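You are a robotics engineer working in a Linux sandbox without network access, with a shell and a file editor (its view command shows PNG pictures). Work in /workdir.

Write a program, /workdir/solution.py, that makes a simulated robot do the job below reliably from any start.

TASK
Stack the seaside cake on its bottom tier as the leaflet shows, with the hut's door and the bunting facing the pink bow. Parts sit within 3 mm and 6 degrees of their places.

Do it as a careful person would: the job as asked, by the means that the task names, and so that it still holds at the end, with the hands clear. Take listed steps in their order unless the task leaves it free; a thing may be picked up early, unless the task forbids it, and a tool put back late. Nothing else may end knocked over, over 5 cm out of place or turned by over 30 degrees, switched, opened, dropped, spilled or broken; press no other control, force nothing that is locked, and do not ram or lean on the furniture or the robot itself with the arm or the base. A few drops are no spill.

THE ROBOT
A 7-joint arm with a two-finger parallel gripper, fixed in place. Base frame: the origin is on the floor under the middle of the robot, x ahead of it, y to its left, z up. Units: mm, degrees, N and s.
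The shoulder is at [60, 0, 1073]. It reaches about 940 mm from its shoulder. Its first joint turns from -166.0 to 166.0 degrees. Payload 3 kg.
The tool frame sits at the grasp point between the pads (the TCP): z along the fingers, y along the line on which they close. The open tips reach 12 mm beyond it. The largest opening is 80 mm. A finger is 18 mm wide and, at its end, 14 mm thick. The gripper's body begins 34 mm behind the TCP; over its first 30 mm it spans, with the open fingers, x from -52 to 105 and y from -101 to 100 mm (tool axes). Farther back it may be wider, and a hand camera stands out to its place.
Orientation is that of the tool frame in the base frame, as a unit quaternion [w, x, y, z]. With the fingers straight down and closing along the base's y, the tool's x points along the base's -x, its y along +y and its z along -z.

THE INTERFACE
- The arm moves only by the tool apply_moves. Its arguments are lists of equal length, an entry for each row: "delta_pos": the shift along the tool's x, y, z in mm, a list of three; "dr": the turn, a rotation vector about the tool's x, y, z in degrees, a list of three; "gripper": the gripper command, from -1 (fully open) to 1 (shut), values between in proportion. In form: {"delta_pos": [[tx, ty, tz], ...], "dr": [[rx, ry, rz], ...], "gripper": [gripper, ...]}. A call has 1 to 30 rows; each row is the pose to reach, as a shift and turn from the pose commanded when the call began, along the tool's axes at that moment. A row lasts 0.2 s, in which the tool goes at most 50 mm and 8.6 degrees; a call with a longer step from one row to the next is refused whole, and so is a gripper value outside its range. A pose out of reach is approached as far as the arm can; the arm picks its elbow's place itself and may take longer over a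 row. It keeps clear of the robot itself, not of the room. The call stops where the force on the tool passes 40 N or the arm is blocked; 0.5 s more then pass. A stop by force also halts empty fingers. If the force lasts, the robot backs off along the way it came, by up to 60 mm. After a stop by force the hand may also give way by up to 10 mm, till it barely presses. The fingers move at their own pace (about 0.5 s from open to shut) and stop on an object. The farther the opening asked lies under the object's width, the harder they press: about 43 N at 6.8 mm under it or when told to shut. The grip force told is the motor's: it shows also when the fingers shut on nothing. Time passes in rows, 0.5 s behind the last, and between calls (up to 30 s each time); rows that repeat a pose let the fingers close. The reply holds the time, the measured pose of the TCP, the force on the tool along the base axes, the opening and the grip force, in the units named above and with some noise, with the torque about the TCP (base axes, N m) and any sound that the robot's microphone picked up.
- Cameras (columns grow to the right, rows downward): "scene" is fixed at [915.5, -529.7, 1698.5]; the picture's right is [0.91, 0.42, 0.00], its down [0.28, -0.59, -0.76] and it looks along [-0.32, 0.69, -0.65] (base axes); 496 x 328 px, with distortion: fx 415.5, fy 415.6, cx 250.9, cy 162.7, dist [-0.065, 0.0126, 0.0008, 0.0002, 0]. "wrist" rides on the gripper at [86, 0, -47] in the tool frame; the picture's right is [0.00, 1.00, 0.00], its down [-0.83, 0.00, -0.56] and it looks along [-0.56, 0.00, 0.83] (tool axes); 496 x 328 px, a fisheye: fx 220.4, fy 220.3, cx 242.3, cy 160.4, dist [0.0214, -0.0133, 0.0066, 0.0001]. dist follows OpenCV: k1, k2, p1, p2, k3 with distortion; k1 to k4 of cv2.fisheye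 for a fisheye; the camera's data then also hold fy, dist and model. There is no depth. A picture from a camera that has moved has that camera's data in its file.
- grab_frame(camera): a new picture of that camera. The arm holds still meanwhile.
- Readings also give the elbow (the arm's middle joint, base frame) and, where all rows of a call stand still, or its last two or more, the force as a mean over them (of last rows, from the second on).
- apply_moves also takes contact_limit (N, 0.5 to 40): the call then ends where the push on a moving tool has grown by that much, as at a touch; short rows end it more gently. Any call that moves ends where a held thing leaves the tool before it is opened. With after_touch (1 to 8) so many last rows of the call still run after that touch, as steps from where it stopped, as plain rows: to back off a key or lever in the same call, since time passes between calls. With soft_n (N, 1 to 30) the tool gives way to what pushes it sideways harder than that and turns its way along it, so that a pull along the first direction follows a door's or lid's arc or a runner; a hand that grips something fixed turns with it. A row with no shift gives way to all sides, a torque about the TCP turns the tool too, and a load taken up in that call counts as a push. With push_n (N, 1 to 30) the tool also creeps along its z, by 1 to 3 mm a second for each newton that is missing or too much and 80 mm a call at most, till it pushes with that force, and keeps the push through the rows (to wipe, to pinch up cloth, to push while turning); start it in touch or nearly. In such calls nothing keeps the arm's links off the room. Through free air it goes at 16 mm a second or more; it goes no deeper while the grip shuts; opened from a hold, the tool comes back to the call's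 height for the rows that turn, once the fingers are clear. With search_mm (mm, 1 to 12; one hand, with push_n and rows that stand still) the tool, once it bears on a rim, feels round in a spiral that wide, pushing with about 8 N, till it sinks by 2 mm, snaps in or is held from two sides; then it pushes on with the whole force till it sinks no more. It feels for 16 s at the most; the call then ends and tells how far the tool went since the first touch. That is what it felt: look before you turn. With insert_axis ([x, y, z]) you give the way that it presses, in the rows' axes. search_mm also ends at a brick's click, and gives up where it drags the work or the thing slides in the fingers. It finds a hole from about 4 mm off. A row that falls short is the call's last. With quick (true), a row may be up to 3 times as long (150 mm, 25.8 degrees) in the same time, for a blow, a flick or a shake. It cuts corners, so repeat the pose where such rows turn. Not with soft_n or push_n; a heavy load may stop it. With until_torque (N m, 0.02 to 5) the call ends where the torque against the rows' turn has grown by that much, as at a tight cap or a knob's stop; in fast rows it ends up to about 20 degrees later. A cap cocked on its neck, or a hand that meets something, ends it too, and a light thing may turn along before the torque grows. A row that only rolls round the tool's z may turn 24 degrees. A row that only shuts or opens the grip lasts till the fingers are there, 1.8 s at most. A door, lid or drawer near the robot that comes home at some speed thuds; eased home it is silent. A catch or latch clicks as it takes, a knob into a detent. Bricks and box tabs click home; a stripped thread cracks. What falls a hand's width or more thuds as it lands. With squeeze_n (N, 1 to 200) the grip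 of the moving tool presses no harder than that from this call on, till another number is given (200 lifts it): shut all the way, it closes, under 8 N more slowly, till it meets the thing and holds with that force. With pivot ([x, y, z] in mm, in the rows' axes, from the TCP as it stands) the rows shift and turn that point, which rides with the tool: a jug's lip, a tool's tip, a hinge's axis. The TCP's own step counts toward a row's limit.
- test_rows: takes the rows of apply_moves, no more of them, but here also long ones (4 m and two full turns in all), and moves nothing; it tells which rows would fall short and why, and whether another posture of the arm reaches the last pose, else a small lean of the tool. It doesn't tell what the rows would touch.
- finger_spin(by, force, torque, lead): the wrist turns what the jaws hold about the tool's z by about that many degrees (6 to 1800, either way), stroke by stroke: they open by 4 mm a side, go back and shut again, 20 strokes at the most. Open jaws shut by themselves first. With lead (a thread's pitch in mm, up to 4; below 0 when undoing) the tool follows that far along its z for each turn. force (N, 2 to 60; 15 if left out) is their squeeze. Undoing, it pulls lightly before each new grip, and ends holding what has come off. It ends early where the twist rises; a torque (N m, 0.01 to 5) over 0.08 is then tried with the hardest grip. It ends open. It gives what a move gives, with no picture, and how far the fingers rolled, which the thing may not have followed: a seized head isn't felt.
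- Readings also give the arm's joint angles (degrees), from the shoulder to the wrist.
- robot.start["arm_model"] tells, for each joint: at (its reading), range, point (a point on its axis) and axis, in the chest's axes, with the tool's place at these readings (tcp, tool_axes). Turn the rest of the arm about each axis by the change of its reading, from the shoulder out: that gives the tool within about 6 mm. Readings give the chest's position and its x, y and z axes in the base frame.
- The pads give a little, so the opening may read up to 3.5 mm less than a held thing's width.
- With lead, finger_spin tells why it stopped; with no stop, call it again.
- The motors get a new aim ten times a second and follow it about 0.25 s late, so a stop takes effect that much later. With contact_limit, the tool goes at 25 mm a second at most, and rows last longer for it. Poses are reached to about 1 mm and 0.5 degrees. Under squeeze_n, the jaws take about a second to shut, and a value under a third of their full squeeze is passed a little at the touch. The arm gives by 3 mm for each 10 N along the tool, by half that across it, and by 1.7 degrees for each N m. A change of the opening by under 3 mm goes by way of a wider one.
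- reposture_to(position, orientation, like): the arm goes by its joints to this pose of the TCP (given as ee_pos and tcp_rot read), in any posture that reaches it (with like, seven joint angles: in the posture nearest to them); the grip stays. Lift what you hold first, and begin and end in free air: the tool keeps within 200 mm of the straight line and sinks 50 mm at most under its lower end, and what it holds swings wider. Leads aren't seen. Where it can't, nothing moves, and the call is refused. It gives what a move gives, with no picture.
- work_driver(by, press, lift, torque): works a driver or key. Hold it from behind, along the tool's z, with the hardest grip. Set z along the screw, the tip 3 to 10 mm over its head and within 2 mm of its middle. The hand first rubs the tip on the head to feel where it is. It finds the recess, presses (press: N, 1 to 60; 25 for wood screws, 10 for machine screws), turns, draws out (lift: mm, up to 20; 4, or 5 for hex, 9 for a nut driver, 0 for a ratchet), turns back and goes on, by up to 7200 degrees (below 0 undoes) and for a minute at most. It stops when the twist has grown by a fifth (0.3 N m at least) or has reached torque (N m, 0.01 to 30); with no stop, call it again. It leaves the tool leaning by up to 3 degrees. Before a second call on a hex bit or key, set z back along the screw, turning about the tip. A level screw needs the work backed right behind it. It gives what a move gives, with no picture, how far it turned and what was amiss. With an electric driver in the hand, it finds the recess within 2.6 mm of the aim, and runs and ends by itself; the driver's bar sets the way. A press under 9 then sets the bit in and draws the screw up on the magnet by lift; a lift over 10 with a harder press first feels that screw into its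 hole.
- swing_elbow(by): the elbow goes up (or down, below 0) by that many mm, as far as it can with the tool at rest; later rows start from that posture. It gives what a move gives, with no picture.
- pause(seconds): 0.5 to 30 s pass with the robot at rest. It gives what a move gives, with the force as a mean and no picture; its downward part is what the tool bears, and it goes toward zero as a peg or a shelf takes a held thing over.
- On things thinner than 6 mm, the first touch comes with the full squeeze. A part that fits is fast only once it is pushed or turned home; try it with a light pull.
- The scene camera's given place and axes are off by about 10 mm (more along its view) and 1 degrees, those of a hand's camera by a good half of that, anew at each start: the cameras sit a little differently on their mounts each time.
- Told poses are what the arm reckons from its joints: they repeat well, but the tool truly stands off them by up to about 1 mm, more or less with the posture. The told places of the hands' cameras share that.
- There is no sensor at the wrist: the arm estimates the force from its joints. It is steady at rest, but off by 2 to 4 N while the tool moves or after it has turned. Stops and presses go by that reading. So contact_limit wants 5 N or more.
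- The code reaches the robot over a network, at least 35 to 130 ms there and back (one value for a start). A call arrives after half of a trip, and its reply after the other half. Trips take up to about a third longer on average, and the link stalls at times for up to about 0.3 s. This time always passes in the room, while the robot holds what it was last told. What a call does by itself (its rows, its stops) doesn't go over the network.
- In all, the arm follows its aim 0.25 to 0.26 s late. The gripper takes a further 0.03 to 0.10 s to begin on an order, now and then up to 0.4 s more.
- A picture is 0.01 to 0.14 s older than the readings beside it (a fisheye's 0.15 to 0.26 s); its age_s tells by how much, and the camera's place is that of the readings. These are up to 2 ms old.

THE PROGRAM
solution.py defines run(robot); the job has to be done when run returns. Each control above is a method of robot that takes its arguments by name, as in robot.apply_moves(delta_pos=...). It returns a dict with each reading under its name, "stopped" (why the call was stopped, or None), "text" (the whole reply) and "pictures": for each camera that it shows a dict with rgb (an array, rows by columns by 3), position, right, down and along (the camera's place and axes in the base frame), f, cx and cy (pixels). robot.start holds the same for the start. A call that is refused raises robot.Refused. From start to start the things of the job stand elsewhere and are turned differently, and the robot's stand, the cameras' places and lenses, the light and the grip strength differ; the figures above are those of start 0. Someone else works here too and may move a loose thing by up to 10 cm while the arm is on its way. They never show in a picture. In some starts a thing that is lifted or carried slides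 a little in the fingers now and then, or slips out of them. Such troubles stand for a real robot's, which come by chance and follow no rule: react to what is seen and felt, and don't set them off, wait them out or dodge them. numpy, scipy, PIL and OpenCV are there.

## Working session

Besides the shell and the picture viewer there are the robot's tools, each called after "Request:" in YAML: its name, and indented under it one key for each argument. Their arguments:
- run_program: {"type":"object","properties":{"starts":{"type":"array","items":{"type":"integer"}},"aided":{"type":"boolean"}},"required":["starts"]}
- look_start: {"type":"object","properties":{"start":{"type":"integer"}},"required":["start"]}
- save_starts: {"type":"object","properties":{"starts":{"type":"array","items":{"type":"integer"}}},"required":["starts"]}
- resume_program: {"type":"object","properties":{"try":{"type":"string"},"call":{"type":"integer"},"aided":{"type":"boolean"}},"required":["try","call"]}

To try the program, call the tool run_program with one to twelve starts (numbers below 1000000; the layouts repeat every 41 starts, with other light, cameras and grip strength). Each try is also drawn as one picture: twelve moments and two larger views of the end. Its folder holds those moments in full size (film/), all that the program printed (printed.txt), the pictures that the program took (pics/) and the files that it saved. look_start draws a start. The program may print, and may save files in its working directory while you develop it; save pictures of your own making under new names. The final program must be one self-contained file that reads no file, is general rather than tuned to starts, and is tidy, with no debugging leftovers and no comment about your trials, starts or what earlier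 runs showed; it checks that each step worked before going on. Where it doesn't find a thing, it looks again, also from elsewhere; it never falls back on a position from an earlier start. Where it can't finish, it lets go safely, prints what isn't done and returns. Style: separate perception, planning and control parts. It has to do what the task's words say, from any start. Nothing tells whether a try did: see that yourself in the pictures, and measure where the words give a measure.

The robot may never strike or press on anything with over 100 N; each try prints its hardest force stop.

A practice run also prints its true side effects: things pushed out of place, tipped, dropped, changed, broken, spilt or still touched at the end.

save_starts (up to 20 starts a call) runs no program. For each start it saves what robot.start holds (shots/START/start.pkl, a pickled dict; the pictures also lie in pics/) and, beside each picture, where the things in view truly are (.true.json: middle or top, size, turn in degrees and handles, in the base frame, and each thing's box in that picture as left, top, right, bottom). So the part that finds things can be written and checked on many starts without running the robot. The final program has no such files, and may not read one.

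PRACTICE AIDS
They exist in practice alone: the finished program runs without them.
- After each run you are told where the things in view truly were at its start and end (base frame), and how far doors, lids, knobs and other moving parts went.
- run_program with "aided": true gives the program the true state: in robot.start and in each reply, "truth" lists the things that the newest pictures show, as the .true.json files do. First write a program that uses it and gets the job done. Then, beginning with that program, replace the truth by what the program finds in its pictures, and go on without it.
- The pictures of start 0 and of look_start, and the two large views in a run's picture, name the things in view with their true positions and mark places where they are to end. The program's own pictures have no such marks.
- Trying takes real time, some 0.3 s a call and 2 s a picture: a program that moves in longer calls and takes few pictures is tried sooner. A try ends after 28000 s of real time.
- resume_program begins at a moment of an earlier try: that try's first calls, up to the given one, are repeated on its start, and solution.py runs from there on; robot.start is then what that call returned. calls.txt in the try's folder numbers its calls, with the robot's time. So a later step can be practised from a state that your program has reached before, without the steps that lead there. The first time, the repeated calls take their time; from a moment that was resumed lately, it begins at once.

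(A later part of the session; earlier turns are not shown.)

```bash
cd /workdir; cat src/c_things.py src/d_view.py
```

```text
def upright_patch(xs, zs, y):
    return np.array([(xs[0], y, zs[0]), (xs[1], y, zs[0]), (xs[1], y, zs[1]), (xs[0], y, zs[1])], float)


def cake(radius, bottom, top, fillet, sides):
    arc = [(radius - fillet * (1 - np.cos(a)), top - fillet * (1 - np.sin(a))) for a in np.radians([0, 30, 60, 90])]
    return lathe([(radius, bottom), *arc], sides=sides)


# Each thing has its origin under its middle and its front towards -y.
TIER_TOP = 80.0
PILLAR_HOLES = [(38, 38), (-38, 38), (-38, -38), (38, -38)]
BALL_HOLE = (69, 0)
BALL_MIDDLE = 30.8


def tier_shape():
    holes = [Mark(circle(9, (x, y, TIER_TOP)), Z, 3) for x, y in PILLAR_HOLES]
    holes.append(Mark(turn(Z, 45)[:3, :3].dot(circle(7.35, (0, 0, TIER_TOP), 4).T).T, Z, 3))
    holes.append(Mark(circle(3, (*BALL_HOLE, TIER_TOP), 16), Z, 6))
    return Shape([Solid(cake(90, 8, TIER_TOP, 5, 72), weight=0.3),
                  Solid(lathe([(109.5, 0), (109.5, 8)], sides=72), weight=0.3)], holes, step=2)


def hut_shape():
    solids = [Solid(prism([(-18, 16), (18, 16), (18, 50.9), (0, 66.8), (-18, 50.9)], (-16, 16)), "pink"),
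              Solid(box((-4.7, 4.7), (-4.7, 4.7), (0, 16)))]
    marks = [Mark(upright_patch((-7.2, 7.2), (16, 42), -16.5), -Y, 1, "blue"),
             Mark(circle(4.2, (0, -16.5, 52.5), 16, X, Z), -Y, 1, "yellow")]
    for side in (-1, 1):
        roof = [(0, 70.5), (22.4 * side, 50.8), (20.6 * side, 48.7), (0, 66.8)]
        solids.append(Solid(prism(roof, (-18.1, 18.1)), "lime"))
        marks.append(Mark(upright_patch((7.7 * side, 12.9 * side), (16, 50.9), -16), -Y, 0.5, "white"))
    return Shape(solids, marks)


def ball_shape():
    stripes = [Solid(sphere(14.1, (0, 0, BALL_MIDDLE), np.linspace(45 * k, 45 * k + 45, 4), 13), colour)
               for k, colour in enumerate(["red", "white", "yellow", "white"] * 2)]
    return Shape([*stripes, Solid(lathe([(1.6, 0), (2.6, 1.5), (2.6, 17.7)], sides=16))])


def pillar_shape():
    collar = [(9.6 + 3.5 * np.cos(a), 41.7 + 4.3 * np.sin(a)) for a in np.radians(np.arange(-90, 91, 22.5))]
    return Shape([Solid(lathe([(7.2, 0), (8.7, 2), (8.7, 37.4)])), Solid(lathe(collar, sides=24), weight=0.5),
                  Solid(lathe([(9.6, 46), (9.6, 104.4)]), weight=0.6), Solid(lathe([(12.5, 104.4), (12.5, 115.5)]))],
                 [Mark(circle(5.3, (0, 0, 115.5), 24), Z, 2)])


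def plate_shape():
    angles = np.linspace(0, 2 * np.pi, 128, endpoint=False)[:, None]
    rim = circle(70.4 + 2.6 * np.abs(np.cos(8 * angles)), (0, 0, 0), 128)
    solids = [Solid(lathe([(70.4, 9), (70.4, 13.5)], sides=48), weight=0),
              Solid(lathe([(6, 13.5), (6, 42), (1.5, 47)], sides=24))]
    solids += [Solid(lathe([(5, 0), (5, 9)], x, y, 12), weight=0) for x, y in PILLAR_HOLES]
    return Shape(solids, [Mark(rim + 13.5 * Z, Z), Mark(rim + 9 * Z, Z, 0.3)], step=2)


def top_tier_shape():
    tower = np.linspace((12, 62.2), (10.1, 96.3), 5)
    solids = [Solid(lathe(tower[k:k + 2], sides=24), "white" if k % 2 else "red") for k in range(4)]
    solids += [Solid(cake(50, 0, 62.2, 6, 48), "sky", 0.7), Solid(lathe([(13, 96.3), (13, 99.3)], sides=24), "red"),
               Solid(lathe([(7.2, 99.3), (7.2, 106.3)], sides=16), "yellow", 0.5),
               Solid(lathe([(9.1, 106.3), (0, 112)], sides=16), "red")]
    return Shape(solids, [Mark(circle(2.6, (x, 0, 62.2), 16), Z, 5) for x in (-34, 34)])


def arch_shape():
    solids = [Solid(box((-34, 34), (-2.25, 2.25), (92.4, 99.9)), "wood")]
    for x in (-34, 34):
        solids += [Solid(lathe([(2.4, 0), (2.4, 102)], x, sides=16), "wood"), Solid(sphere(4, (x, 0, 105.2)), "pink")]
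    flag = np.array([(-5.65, 92.4), (5.65, 92.4), (5.65, 79.6), (0, 72.2), (-5.65, 79.6)])
    solids += [Solid(prism(flag + (x, 0), (-0.4, 0.4)), colour, 0.5)
               for x, colour in zip(range(-24, 25, 12), ["yellow", "blue", "pink", "blue", "yellow"])]
    return Shape(solids)


def leaflet_shape():
    page = prism([(-96.5, 0), (54, 265.5), (56, 265.5), (-94.5, 0)], (-210, 210))[:, [1, 0, 2]]
    return Shape([Solid(page), Solid(page + 2 * Y, "wood", weight=0)], step=8)


FINGER = Shape([Solid(box((-10, 10), (0, 15), (-13, 13))),
                Solid(np.vstack([box((-10, 10), (2, 20), (-8,)), box((-12, 12), (14, 42), (-34,))]))], step=5)


@dataclass
class Grip:
    """The tool's pose in a part's frame, the part's width there, and how unwelcome that hold is."""
    pose: np.ndarray
    width: float
    cost: float


def grips(point, width, azimuths, leans, cost=0.0, short=0.0, frame=np.eye(4)):
    """Holds round a point of a part; short keeps the fingers back by that much."""
    return [Grip(frame @ tool_pose(point, azimuth, lean) @ shift(z=-short), width, cost)
            for azimuth in azimuths for lean in leans]


def either_way(first, last):
    return [sign * lean for sign in (-1, 1) for lean in range(first, last + 1, 6)]


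def tilted(degrees, rolls):
    """What points up in a part's frame when it lies tilted that far, on each of these sides."""
    return [(turn(Z, roll) @ turn(Y, degrees))[:3, 2] for roll in rolls]


ALL_ROUND = range(0, 360, 15)
ANY_LEAN = range(-90, 91, 6)


@dataclass(eq=False)
class Kind:
    name: str
    shape: Shape
    period: float = 360.0  # the turn about its z after which it fits its place again
    peg: float = 0.0  # how deep it sinks into its place
    grips: list = field(default_factory=list)
    lying: list = field(default_factory=list)
    wobble: float = 3.0  # how far its tilt may differ from that of the nearest way to rest
    sockets: list = field(default_factory=list)  # the kinds that it bears, and where


HUT = Kind("beach hut", hut_shape(), 360, 16,
           grips((0, 0, 42), 32, (0, 180), ANY_LEAN) + grips((0, 0, 50.8), 44, (90, 270), ANY_LEAN, cost=4)
           + grips((0, 0, 58), 35, (0, 180), ANY_LEAN, cost=4)
           + grips((0, 0, 29), 36, (90, 270), either_way(54, 90), short=6)
           + grips((0, 0, 4), 9.4, range(0, 360, 90), either_way(90, 132), cost=6, short=3),
           tilted(83, (0, 180)) + tilted(86, (90, 270)) + tilted(138.7, (0, 180)))
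BALL = Kind("beach ball", ball_shape(), 15, 18, grips((0, 0, BALL_MIDDLE), 28, ALL_ROUND, ANY_LEAN, short=5)
            + grips((0, 0, BALL_MIDDLE), 28, ALL_ROUND, ANY_LEAN, cost=4, short=7.5),
            tilted(70, range(0, 180, 30)) + tilted(100, range(0, 180, 45)), wobble=15)
PILLAR = Kind("cake pillar", pillar_shape(), 15, 38, grips((0, 0, 109), 25, ALL_ROUND, ANY_LEAN)
              + grips((0, 0, 109), 25, (0, 180), ANY_LEAN, cost=1, short=7)
              + grips((0, 0, 74), 19.2, (0, 180), either_way(60, 120), cost=3, short=6)
              + grips((0, 0, 18), 17.4, (0, 180), either_way(78, 132), cost=6, short=6), tilted(90.5, (0,)))
ARCH = Kind("bunting arch", arch_shape(), 180, 20, grips((0, 0, 97), 4, (0, 180), range(-30, 31, 6))
            + [grip for x in (-34, 34) for grip in grips((x, 0, 58), 4.8, (90, 270), (-90, 90), cost=4, short=12)],
            tilted(89, (90, 270)))
TOP_TIER = Kind("top tier", top_tier_shape(), 180, 33.5, grips((0, 0, 83), 21.5, ALL_ROUND, range(-66, 67, 6))
                + grips((-31, 0, 0), 62, (90, 270), range(-48, 49, 6), cost=6, short=36, frame=turn(Y, 90)),
                tilted(90, (0,)), sockets=[(ARCH, shift(z=62.2 - ARCH.peg))])
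PLATE = Kind("separator plate", plate_shape(), 22.5, 9, grips((0, 0, 32), 12, ALL_ROUND, range(-42, 43, 6)),
             sockets=[(TOP_TIER, shift(z=13.5))])
TIER = Kind("bottom tier", tier_shape(),
            sockets=[(HUT, shift(z=TIER_TOP - HUT.peg)), (BALL, shift(*BALL_HOLE, TIER_TOP - BALL.peg)),
                     *[(PILLAR, shift(x, y, TIER_TOP - PILLAR.peg)) for x, y in PILLAR_HOLES], (PLATE, shift(z=148.3))])
FOAM = Kind("foam block", Shape([Solid(box((-75, 75), (-65, 65), (0, 24.5)), "foam")], step=4), 180,
            sockets=[(ARCH, turn(Z, side) @ shift(y=38.3, z=4)) for side in (0, 180)])
RACK = Kind("pillar block", Shape([Solid(box((-58, 58), (-58, 58), (0, 30.5)), "wood")], step=4), 90,
            sockets=[(PILLAR, shift(x, y, 4)) for x in (-32, 32) for y in (-32, 32)])
LEAFLET = Kind("leaflet", leaflet_shape())
PARTS = (HUT, BALL, PILLAR, PLATE, TOP_TIER, ARCH)
ROUND = (BALL, PILLAR, PLATE, TOP_TIER)
ARCH_PLAY = 2.3  # how far the arch can lean either way in its holes


def nearest_rest(kind, pose):
    """What would point up in the part's frame if it settled from this pose on a level surface."""
    ups = [Z] + [turn(Z, roll)[:3, :3] @ up for up in kind.lying for roll in range(0, 360, 3 if kind in ROUND else 360)]
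    return max(ups, key=lambda up: up @ pose[2, :3])


@dataclass(eq=False)
class Thing:
    kind: Kind
    pose: np.ndarray = None  # None while it isn't known

    @property
    def middle(self):
        return carry(self.pose, self.kind.shape.centre[None])[0]

    @property
    def tilt(self):
        return angle_between(self.pose[:3, 2], Z)

# ----------------------------------------------------------------------------
# Perception: pictures, and shapes fitted to them
# ----------------------------------------------------------------------------

class Optics:
    """What has been learnt about the hand camera: its true seat and its colour cast."""

    def __init__(self):
        self.correction = np.eye(4)
        self.cast = np.zeros(2)


class View:
    """A hand camera's picture, with the tool's pose and opening when it was taken."""

    def __init__(self, picture, tool, opening, optics):
        self.tool, self.opening, self.optics = tool, opening, optics
        self.told = shift(*picture["position"])
        axes = np.stack([picture["right"], picture["down"], picture["along"]], axis=1)
        self.told[:3, :3] = Rotation.from_matrix(axes).as_matrix()
        self.focal = np.array([picture["f"], picture["fy"]])
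        self.middle = np.array([picture["cx"], picture["cy"]])
        self.dist = np.array(picture["dist"], float)
        rgb = picture["rgb"].astype(np.float32)
        red, green, blue = cv2.split(rgb)
        self.tones = cv2.merge([(red + green + blue) / 3, 0.7 * (red - green), 0.7 * (blue - green)])
        logs = np.log(cv2.GaussianBlur(rgb, (0, 0), 0.8) + 6)
        self.chroma = logs[..., [0, 2]] - logs[..., [1]]
        self.usable = self._usable()

    @property
    def pose(self):
        return self.told @ self.optics.correction

    @property
    def eye(self):
        return self.pose[:3, 3]

    def _usable(self):
        """Pixels inside the lens's image circle."""
        rows, columns = np.indices(self.tones.shape[:2])
        inside = np.hypot(columns - self.middle[0], rows - self.middle[1]) < 0.95 * self.tones.shape[1] / 2
        return cv2.erode(inside.astype(np.float32), np.ones((5, 5)), borderValue=0)

    def project(self, points, camera=None):
        camera = self.pose if camera is None else camera
        local = (points - camera[:3, 3]) @ camera[:3, :3]
        off = np.hypot(local[..., 0], local[..., 1]) + 1e-9
        angle = np.minimum(np.arctan2(off, local[..., 2]), 1.5)
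        bent = angle * np.polyval(np.r_[self.dist[::-1], 1], angle ** 2)
        return self.middle + self.focal * local[..., :2] * (bent / off)[..., None]

    def rays(self, pixels):
        plane = (pixels - self.middle) / self.focal
        bent = np.linalg.norm(plane, axis=-1, keepdims=True) + 1e-9
        angle = bent
        for _ in range(4):
            angle = bent / np.polyval(np.r_[self.dist[::-1], 1], angle ** 2)
        return np.concatenate([plane / bent * np.sin(angle), np.cos(angle)], -1) @ self.pose[:3, :3].T

    def on_plane(self, pixels, height):
        """Where the pixels' rays meet a level plane; rays that hardly fall are left out."""
        rays = self.rays(pixels)
        rays = rays[rays[:, 2] < -0.25]
        return self.eye + rays * (height - self.eye[2]) / rays[:, 2:]

    def colours(self):
        """For each pixel, the logarithm of the chance of each of COLOURS."""
        chroma, chances = (self.chroma - self.optics.cast).astype(np.float32), []
        for *pure, faded, spread in COLOURS.values():
            pure = np.float32(pure)
            share = np.clip(chroma @ pure / (pure @ pure + 1e-6), faded, 1)
            gaps = cv2.magnitude(chroma[..., 0] - share * pure[0], chroma[..., 1] - share * pure[1]) / spread
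            chances.append(1 / (1 + gaps ** 2 / 4) ** 2)
        chances = np.stack(chances, -1)
        return np.log(chances / chances.sum(-1, keepdims=True) + 0.06)

    def index(self, pixels):
        height, width = self.usable.shape
        whole = np.rint(pixels).astype(int)
        return np.clip(whole[..., 1], 0, height - 1), np.clip(whole[..., 0], 0, width - 1)

    def cast_rays(self, rays, screens):
        """How far the rays go till they meet the fingers or the (shape, pose) screens, and the colours they meet."""
        depths, colours = np.full(len(rays), np.inf), np.full(len(rays), -1)
        fingers = [(FINGER, self.tool @ turn(Z, side) @ shift(y=self.opening / 2)) for side in (0, 180)]
        for shape, pose in [*fingers, *screens]:
            eye, local = (self.eye - pose[:3, 3]) @ pose[:3, :3], rays @ pose[:3, :3]
            for solid in shape.solids:
                hits = solid.hits(eye, local)
                colours[hits < depths] = solid.colour
                depths = np.minimum(depths, hits)
        return depths, colours

    def sees(self, points, screens):
        """Which points are in the picture and not hidden."""
        depths, _ = self.cast_rays(unit(points - self.eye), screens)
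        return (self.usable[self.index(self.project(points))] > 0) & (depths > np.linalg.norm(points - self.eye, axis=1) - 0.5)


class Outline:
    """The edges that a shape should show in a view, and the picture's edges across each of them."""

    def __init__(self, shape, pose, view, screens, reach, drawn_only=False):
        self.view = view
        rays = unit(shape.edge_points - carry(inverse(pose), view.eye[None]))
        first, second = np.sum(rays * shape.first, axis=1), np.sum(rays * shape.second, axis=1)
        shown = (first * second < 0) | (shape.sharp & (np.minimum(first, second) < -0.1))
        shown = np.flatnonzero(shown & shape.drawn if drawn_only else shown)
        shown = shown[view.sees(carry(pose, shape.edge_points[shown]), [(shape, pose), *screens])]
        tangents = np.where(shape.sharp[:, None], shape.tangents, unit(np.cross(shape.first + shape.second, rays)))
        self.points = shape.edge_points[shown]
        self.pixels = view.project(carry(pose, self.points))
        along = view.project(carry(pose, self.points + 0.1 * tangents[shown])) - self.pixels
        self.weights = shape.edge_weights[shown] * np.minimum(np.linalg.norm(along, axis=1) * 10 * shape.step / 3, 1)
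        self.normals = unit(along) @ np.array([[0, 1], [-1, 0]])
        facing = shape.first * np.abs(second)[:, None] + shape.second * np.abs(first)[:, None]
        outside = view.project(carry(pose, self.points + 0.1 * facing[shown])) - self.pixels
        self.outwards = np.sign(np.sum(outside * self.normals, axis=1)) * (first * second < 0)[shown]
        if len(shown):
            self._find_edges(unit(along), reach)

    def _find_edges(self, along, reach):
        steps = np.arange(-reach - 2, reach + 2.1, 0.5)
        line = self.pixels[:, None] + steps[:, None] * self.normals[:, None]
        profile = sum(cv2.remap(self.view.tones, (line + side * along[:, None]).astype(np.float32), None,
                                cv2.INTER_LINEAR, borderMode=cv2.BORDER_REPLICATE) for side in (-1, 0, 1)) / 3
        slope = (profile[:, 3:-1] - profile[:, 1:-3] + profile[:, 4:] - profile[:, :-4]) / 3
        size = np.linalg.norm(slope, axis=2)
        before, here, after = size[:, :-2], size[:, 1:-1], size[:, 2:]
        peak = (here > before) & (here >= after)
        self.offsets = steps[3:-3] + 0.25 * (before - after) / np.minimum(before - 2 * here + after, -1e-6) * peak
        floor = 2.5 + 0.025 * profile[:, 3:-3, 0]
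        self.strengths = peak * here ** 3 / (here ** 3 + floor ** 3)

    def misses(self, pose):
        """How far across its edge each point has moved at another pose, in pixels."""
        return np.sum((self.view.project(carry(pose, self.points)) - self.pixels) * self.normals, axis=1)

    def match(self, misses, blur):
        """How well each point sits on an edge, and where that edge is."""
        votes = self.strengths * np.exp(-0.5 * ((self.offsets - misses[:, None]) / blur) ** 2)
        total = votes.sum(1)
        return total, (votes * self.offsets).sum(1) / (total + 1e-9)


def outlines(shape, pose, views, screens, reach, drawn_only=False):
    found = [Outline(shape, pose, view, screens, reach, drawn_only) for view in views]
    return [outline for outline in found if len(outline.points)]


def edge_support(shape, pose, views, screens=(), drawn_only=False):
    """The share of the shape's visible edges that the pictures show in the right place."""
    found = outlines(shape, pose, views, screens, 2, drawn_only)
    hits = sum(line.weights @ np.minimum(line.match(np.zeros(len(line.points)), 0.8)[0], 1) for line in found)
    return hits / (sum(line.weights.sum() for line in found) + 3)


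def fit(shape, pose, views, freedom, screens=(), frame=None, blurs=(4, 2.5, 1.5, 1, 0.7), expected=None):
    """Moves a shape until its edges lie on those of the pictures.

    freedom: how far it may plausibly be from the expected pose, along and about the axes of the frame
    (by default the base's axes at the shape's middle). blurs: the search's width in pixels, stage by stage.
    """
    expected = pose if expected is None else expected
    frame = shift(*carry(expected, shape.centre[None])[0]) if frame is None else frame
    local = inverse(frame) @ expected
    state = np.r_[difference(frame, pose @ inverse(local)), 0]
    stiffness = np.diag(1 / np.square([*freedom, 0.3]))  # the last unknown: how much the blur swells the outline
    for blur in blurs:
        found = outlines(shape, frame @ nudge(state[:6]) @ local, views, screens, int(2.5 * blur + 1.5))
        for _ in range(3):
            probes = [frame @ nudge(state[:6] + 0.01 * step) @ local for step in np.vstack([np.zeros(6), np.eye(6)])]
            normal, gradient = stiffness.copy(), -stiffness @ state
            for line in found:
                misses, *moved = [line.misses(probe) for probe in probes]
                slopes = np.vstack([(np.array(moved) - misses) / 0.01, line.outwards])
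                misses = misses + state[6] * line.outwards
                total, targets = line.match(misses, blur)
                weights = line.weights * total / (total + 0.25) / max(1.0, blur / 2) ** 2
                normal += (slopes * weights) @ slopes.T
                gradient += (slopes * weights) @ (targets - misses)
            state = state + np.linalg.solve(normal, gradient)
    return frame @ nudge(state[:6]) @ local
```

```bash
cd /workdir; cat src/e_search.py
```

```text
def tier_from_holes(view):
    """The bottom tier's pose, but for quarter turns, from its four holes round a fifth; None if it isn't shown."""
    grey = view.tones[..., 0]
    dark = (grey < 0.68 * cv2.morphologyEx(grey, cv2.MORPH_CLOSE, np.ones((35, 35)))) & (view.usable > 0)
    _, _, stats, middles = cv2.connectedComponentsWithStats(dark.astype(np.uint8))
    width, height, area = stats[:, 2:].T
    spots = view.on_plane(middles[(area >= 4) & (area < 900) & (area > 0.45 * width * height)], view.eye[2] - 1)
    spots = (spots - view.eye) @ (1, 1j, 0)
    spread, found = np.hypot(*PILLAR_HOLES[0]), []
    for centre, corner in itertools.permutations(spots, 2):
        arm = corner - centre
        if 100 < spread / abs(arm) < 650 and 0 <= np.angle(arm) < 1.7:
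            gaps = np.abs(centre + arm * 1j ** np.arange(4)[:, None] - spots)
            if gaps.min(1).max() < 0.15 * abs(arm):
                corners = spots[gaps.argmin(1)]
                centre, arm = corners.mean(), np.mean(corners / 1j ** np.arange(4))
                top = view.eye + np.array([centre.real, centre.imag, -1]) * spread / abs(arm)
                pose = shift(*top - TIER_TOP * Z) @ turn(Z, np.angle(arm, deg=True) - 45)
                pose = fit(TIER.shape, pose, [view], (5, 5, 10, 2, 2, 3), blurs=(2.5, 1.5, 1, 0.7))
                found.append((edge_support(TIER.shape, pose, [view]), pose))
    support, pose = max(found, key=lambda pair: pair[0], default=(0, None))
    return pose if support > 0.45 else None


def tier_front(views, pose):
    """The tier's pose turned by quarters so that the ball's hole and the pink bow are where they belong."""
    def signs(turned):
        hole = carry(turned, np.vstack([[*BALL_HOLE, TIER_TOP], circle(7, (*BALL_HOLE, TIER_TOP), 8)]))
        bow, total = carry(turned, box(range(-20, 21, 4), (-93,), range(10, 31, 4))), 0
        for view in views:
            if view.sees(hole, []).all():
                grey = view.tones[view.index(view.project(hole))][:, 0]
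                total += 1 - grey[0] / np.median(grey[1:])
            seen = bow[view.sees(bow, [(TIER.shape, turned)])]
            total += np.sum(view.colours()[view.index(view.project(seen))][:, COLOUR_INDEX["pink"]] > -1) / len(bow)
        return total

    return max((pose @ turn(Z, angle) for angle in (0, 90, 180, 270)), key=signs)


def calibrate(views, sightings):
    """Finds the camera's true seat from sightings of the tier; returns the tier's pose and the scatter in pixels."""
    holes = np.array([(x, y, TIER_TOP) for x, y in [(0, 0), *PILLAR_HOLES]])
    first = shift(*sightings[0][:3, 3]) @ turn(Z, heading(sightings[0][:3, 0]))
    pixels = [view.project(carry(nearest_turn(pose, first, 90), holes)) for view, pose in zip(views, sightings)]

    def tier_at(state):
        return first @ shift(*state[6:9]) @ turn(Z, state[9])

    def misses(state):
        points = carry(tier_at(state), holes)
        rows = [view.project(points, view.told @ nudge(state[:6])) - seen for view, seen in zip(views, pixels)]
        return np.r_[np.ravel(rows), 0.3 * state[:6] / (6, 6, 10, 0.6, 0.6, 0.6)]

    result = least_squares(misses, np.zeros(10), loss="soft_l1", f_scale=0.5)
    views[0].optics.correction = nudge(result.x[:6])
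    return tier_at(result.x), result.fun[:-6].std()


def colour_cast(views, sightings):
    """The hue that the white icing has in the pictures."""
    icing = [view.chroma[view.index(view.project(carry(pose, circle(25, TIER_TOP * Z))))]
             for view, pose in zip(views, sightings)]
    return np.median(np.vstack(icing), axis=0)


def table_outline(views, tier):
    """The outline of the table top that the tier stands on."""
    ticks = np.arange(-1200, 1201, 15)
    places = box(ticks, ticks, (0,)) + tier[:3, 3]
    votes = np.zeros(len(places))
    for view in views:
        pixels = view.index(view.project(places))
        votes += (view.colours()[pixels][:, COLOUR_INDEX["table"]] > -0.5) * view.usable[pixels]
    mask = cv2.morphologyEx((votes > 0).astype(np.uint8).reshape(len(ticks), -1), cv2.MORPH_OPEN, np.ones((3, 3)))
    labels = cv2.connectedComponents(mask)[1].ravel()
    around = labels[(labels > 0) & (np.linalg.norm(places - tier[:3, 3], axis=1) < 250)]
    return ConvexHull(places[labels == np.bincount(around).argmax(), :2])


class Evidence:
    """How much better each colour would explain each pixel of a view than the table and the known things do."""

    def __init__(self, view, scene, screens):
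        self.view = view
        height, width = view.usable.shape
        self.rays = view.rays(box(np.arange(0.5, height, 2), np.arange(0.5, width, 2), (0,))[:, 1::-1])
        depths, colours = view.cast_rays(self.rays, screens)
        bare = np.isinf(depths)
        self.depths = np.where(bare, (scene.table - view.eye[2]) / np.minimum(self.rays[:, 2], -0.01), depths)
        colours[bare & (scene.beyond_table(view.eye + self.rays * self.depths[:, None]) < -5)] = COLOUR_INDEX["table"]
        colours, trust = (np.kron(a.reshape(height // 2, -1), np.ones((2, 2), a.dtype))
                          for a in (colours, np.where(bare, 1, 0.6)))
        logs = view.colours()
        pale = logs[..., [COLOUR_INDEX[name] for name in ("white", "table", "foam", "wood")]].max(-1)
        known = np.where(colours < 0, pale, np.take_along_axis(logs, colours[..., None], -1)[..., 0])
        gains = (logs - known[..., None]) * view.usable[..., None]
        self.gains = np.where(gains > 0, gains * trust[..., None], gains * (colours >= 0)[..., None])

    def rate(self, shape, poses, count):
        """For each pose: the gain over the shape's silhouette, the gain left over just round it, and its size."""
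        points, colours = carry(poses, shape.skin[:count]), shape.skin_colours[:count]
        distances = np.linalg.norm(points - self.view.eye, axis=-1)
        normals = shape.skin_normals[:count] @ np.swapaxes(poses[:, :3, :3], 1, 2)
        pixels, middles = self.view.project(points), self.view.project(carry(poses, shape.centre[None]))
        rows, columns = self.view.index(pixels)
        shown = distances < self.depths[rows // 2 * (self.gains.shape[1] // 2) + columns // 2] + 8
        areas = np.maximum(np.sum(normals * (self.view.eye - points), -1) / distances, 0) * (400 / distances) ** 2
        areas *= shown * self.view.usable[rows, columns]
        inner = self.gains[rows, columns, colours]
        outer = self.gains[(*self.view.index(middles + 1.3 * (pixels - middles)), colours)]
        beyond = 1.3 ** 2 * np.maximum(outer, 0) - np.maximum(inner, 0)
        return np.mean(areas * inner, 1), np.mean(areas * beyond, 1), areas.mean(1)

    def spots(self, colour, heights, random):
        """Places at these heights over what is known, drawn where that colour is unexplained."""
        gains = cv2.blur(self.gains[::2, ::2, colour], (2, 2)).ravel()
        chances = np.maximum(gains - 1, 0) ** 2 * (self.rays[:, 2] < -0.25) + 1e-9
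        picks = random.choice(len(chances), len(heights), p=chances / chances.sum())
        return self.view.eye + self.rays[picks] * (self.depths[picks] + heights / self.rays[picks, 2])[:, None]


def likeness(shape, poses, evidence, count=400):
    """For each pose, how much of the views the shape explains there, and how well its colours agree."""
    gains, beyond, sizes = np.sum([each.rate(shape, poses, count) for each in evidence], axis=0)
    gains = gains - np.maximum(beyond, 0)
    return gains, gains / (sizes + 0.03)


def dropped(shape, poses, relief, sunk=0.0):
    """The poses, each raised or lowered until the shape rests on what is under it, or has sunk that far into it."""
    points = carry(poses, np.vstack([shape.corners[::len(shape.corners) // 60 + 1], shape.skin[:60]]))
    floors = points[..., 2].min(1, keepdims=True)
    gaps = relief.gaps(points) + np.maximum(floors + sunk - points[..., 2], 0)
    poses = poses.copy()
    poses[:, 2, 3] -= np.minimum(gaps.min(1), floors[:, 0] - relief.table)
    return poses


def guesses(shape, up, evidence, count, random):
    """Poses with that side up, each of which puts some vivid point of the shape on a pixel of its colour."""
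    rest = swing(up, Z)
    upper = shape.skin_normals @ up > -0.3
    vivid = upper & (shape.skin_colours != COLOUR_INDEX["white"])
    picks = random.choice(np.flatnonzero(vivid if vivid.mean() > 0.1 else upper), count)
    poses = nudges(np.outer(random.uniform(0, 360, count), np.r_[0, 0, 0, Z])) @ rest
    anchors = np.einsum("nij,nj->ni", poses[:, :3, :3], shape.skin[picks])
    heights = anchors[:, 2] - carry(rest, shape.corners)[:, 2].min()
    sources = random.integers(len(evidence), size=count)
    for source, colour in set(zip(sources, shape.skin_colours[picks])):
        these = (sources == source) & (shape.skin_colours[picks] == colour)
        poses[these, :3, 3] = evidence[source].spots(colour, heights[these], random) - anchors[these]
    return poses


def climb(shape, poses, evidence, relief, sunk, tilt, random):
    """Slides, turns and tilts resting poses at random, keeping what explains the views better; the best come first."""
    for scale, count in zip(np.geomspace(1, 0.1, 9), np.geomspace(100, 400, 9).astype(int)):
        steps = random.normal(0, scale, (len(poses), 12, 6)) * (shape.radius / 4, shape.radius / 4, 0, tilt, tilt, 25)
        steps[:, 0] = 0
        middles = nudges(np.c_[carry(poses, shape.centre[None])[:, 0], np.zeros((len(poses), 3))])[:, None]
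        trials = middles @ nudges(steps.reshape(-1, 6)).reshape(-1, 12, 4, 4) @ inverse(middles) @ poses[:, None]
        trials = dropped(shape, trials.reshape(-1, 4, 4), relief, sunk)
        gains = likeness(shape, trials, evidence, count)[0].reshape(-1, 12)
        poses = trials.reshape(-1, 12, 4, 4)[np.arange(len(poses)), gains.argmax(1)]
        poses = poses[np.argsort(-gains.max(1))[:max(3, len(poses) * 3 // 4)]]
    return poses


def search(kind, evidence, relief, askew):
    """Poses at which the kind's colours best explain the views: as it rests on a level surface, or else askew."""
    random, shape, found = np.random.default_rng(0), kind.shape, []
    rests = [([Z], 0), ([Z], kind.peg), (kind.lying, 0)] if kind.peg else [([Z], 0)]
    if askew:
        rolls = (0,) if kind in ROUND else range(0, 360, 60)
        rests = [([up for tilt in range(first, first + 60, 15) for up in tilted(tilt, rolls)], 0) for first in (10, 70, 130)]
    for ups, sunk in rests:
        starts = []
        for up in ups:
            poses = dropped(shape, guesses(shape, up, evidence, 1500 // min(len(ups), 5), random), relief, sunk)
            starts.extend(poses[np.argsort(-likeness(shape, poses, evidence, 80)[0])[:max(16 // len(ups), 5)]])
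        if starts:
            found.extend(climb(shape, np.array(starts), evidence, relief, sunk, 15 * askew, random)[:3])
    return found


def best_turn(shape, pose, views, screens, turns):
    """The pose turned about its own z so that the marks on the shape match best."""
    return max((pose @ turn(Z, angle) for angle in turns),
               key=lambda turned: edge_support(shape, turned, views, screens, drawn_only=True))


class Scene:
    """What is known of the table and the things on it."""

    def __init__(self, tier_pose, outline):
        self.tier = Thing(TIER, tier_pose)
        self.table, self.outline = tier_pose[2, 3], outline
        self.things = [self.tier]

    def all(self, kind):
        return [thing for thing in self.things if thing.kind is kind]

    def present(self, *without):
        return [thing for thing in self.things if thing.pose is not None and thing not in without]

    def screens(self, *without):
        return [(thing.kind.shape, thing.pose) for thing in self.present(*without)]

    def relief(self, *without):
        return Relief(self.table, self.present(*without))

    def beyond_table(self, points):
        return (points[:, :2] @ self.outline.equations[:, :2].T + self.outline.equations[:, 2]).max(1)

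    def support(self, thing, views, pose=None):
        return edge_support(thing.kind.shape, thing.pose if pose is None else pose, views, self.screens(thing))

    def fitted(self, thing, views, freedom, pose=None, **options):
        pose = thing.pose if pose is None else pose
        return fit(thing.kind.shape, pose, views, freedom, self.screens(thing), **options)

    def leant(self, arch, views, pose):
        """The arch's pose, leant in its holes as the views show it."""
        return max((pose @ turn(X, lean) for lean in np.linspace(-ARCH_PLAY, ARCH_PLAY, 5)),
                   key=lambda leant: self.support(arch, views, leant))

    def refined(self, thing, views, pose):
        """The pose fitted as closely as the way in which the thing rests allows."""
        kind, blurs = thing.kind, (6, 4, 2.5, 1.5, 1, 0.7)
        reach = max(5, kind.shape.radius / 12)
        freedom = (reach, reach, 1.5, kind.wobble, kind.wobble, 10)
        if angle_between(pose[:3, 2], Z) < 1 and abs(pose[2, 3] - self.table) < 1.5:
            pose = shift(*pose[:2, 3], self.table) @ turn(Z, heading(pose[:3, 0]))
            freedom = (reach, reach, 0.05, 0.05, 0.05, 10)
        elif angle_between(nearest_rest(kind, pose), pose[2, :3]) > 4:
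            freedom = (reach, reach, 4, 12, 12, 10)
        elif kind is ARCH and pose[2, 2] > 0.9:
            pose, freedom = self.leant(thing, views, pose), (2, 2, 1, 1.5, 1.5, 2)
        pose = self.fitted(thing, views, freedom, pose, blurs=blurs)
        if kind in (PLATE, TOP_TIER, TIER):
            pose = best_turn(kind.shape, pose, views, self.screens(thing), np.arange(0, kind.period, 3.75))
            pose = self.fitted(thing, views, freedom, pose, blurs=blurs[2:])
        return pose

    def sockets(self, thing):
        """The free places at which other things could bear the thing."""
        places = [base.pose @ local for base in self.present() for kind, local in base.kind.sockets if kind is thing.kind]
        return [place for place in places
                if all(np.linalg.norm(other.pose[:3, 3] - place[:3, 3]) > 10 for other in self.present(thing))]

    def locate(self, thing, views):
        """Looks for the thing in the views and tells whether it was found; if so, it is given its new pose."""
        kind, shape, found = thing.kind, thing.kind.shape, []
        evidence = [Evidence(view, self, self.screens(thing)) for view in views]
        known = [] if thing.pose is None else [thing.pose]
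        sources = [lambda: self.sockets(thing), lambda: known + search(kind, evidence, self.relief(thing), False),
                   lambda: search(kind, evidence, self.relief(thing), True) if kind in PARTS else []]
        for source in sources:
            rough = np.array(source()).reshape(-1, 4, 4)
            best = np.argsort(-likeness(shape, rough, evidence)[0])[:4] if len(rough) else []
            for pose in (self.refined(thing, views, rough[i]) for i in best):
                (gain,), (agreement,) = likeness(shape, pose[None], evidence)
                support = self.support(thing, views, pose)
                if (support > 0.42 and agreement > 0.3) or (support > 0.6 and agreement > -0.1):
                    found.append((gain * (0.5 + support), support, pose))
            found.sort(key=lambda entry: -entry[0])
            if found and found[0][1] > 0.62:
                break
        if found:
            thing.pose = found[0][2]
        return bool(found)

    def gone_from(self, thing, views):
        """Whether one of the views plainly shows that the thing is no longer where it was."""
        shape = thing.kind.shape
        points, colours = carry(thing.pose, shape.skin[:150]), np.unique(shape.skin_colours)
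        for view in views:
            facing = np.sum(shape.skin_normals[:150] @ thing.pose[:3, :3].T * unit(view.eye - points), axis=1) > 0.5
            seen = facing & view.sees(points, self.screens(thing))
            near = np.linalg.norm(thing.middle - view.eye) < (260 if thing.kind is ARCH else 650)
            if near and seen.sum() > 0.6 * facing.sum():
                logs = view.colours()[view.index(view.project(points[seen]))]
                if np.mean(logs[:, colours].max(1) > -1.2) < 0.4:
                    return True
        return False

    def in_doubt(self, thing, views):
        """Whether the views speak against the thing's being within a few millimetres of its pose."""
        shown = sum(line.weights.sum() for line in outlines(thing.kind.shape, thing.pose, views, self.screens(thing), 2))
        pose = self.fitted(thing, views, (1, 1, 1, 0.5, 0.5, 1), blurs=(2.5, 1.5, 1, 0.7))
        return self.gone_from(thing, views) or (shown > 70 and self.support(thing, views, pose) < 0.42)

    def follow_tier(self, riders, views):
        """Finds the bottom tier anew, with the things that ride on it; tells whether it was found."""
        offsets = [inverse(self.tier.pose) @ thing.pose for thing in riders]
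        for thing in riders:
            thing.pose = None
        found = self.locate(self.tier, views)
        self.tier.pose = tier_front(views, self.tier.pose) if found else self.tier.pose
        for thing, offset in zip(riders, offsets):
            thing.pose = self.tier.pose @ offset
        return found
```

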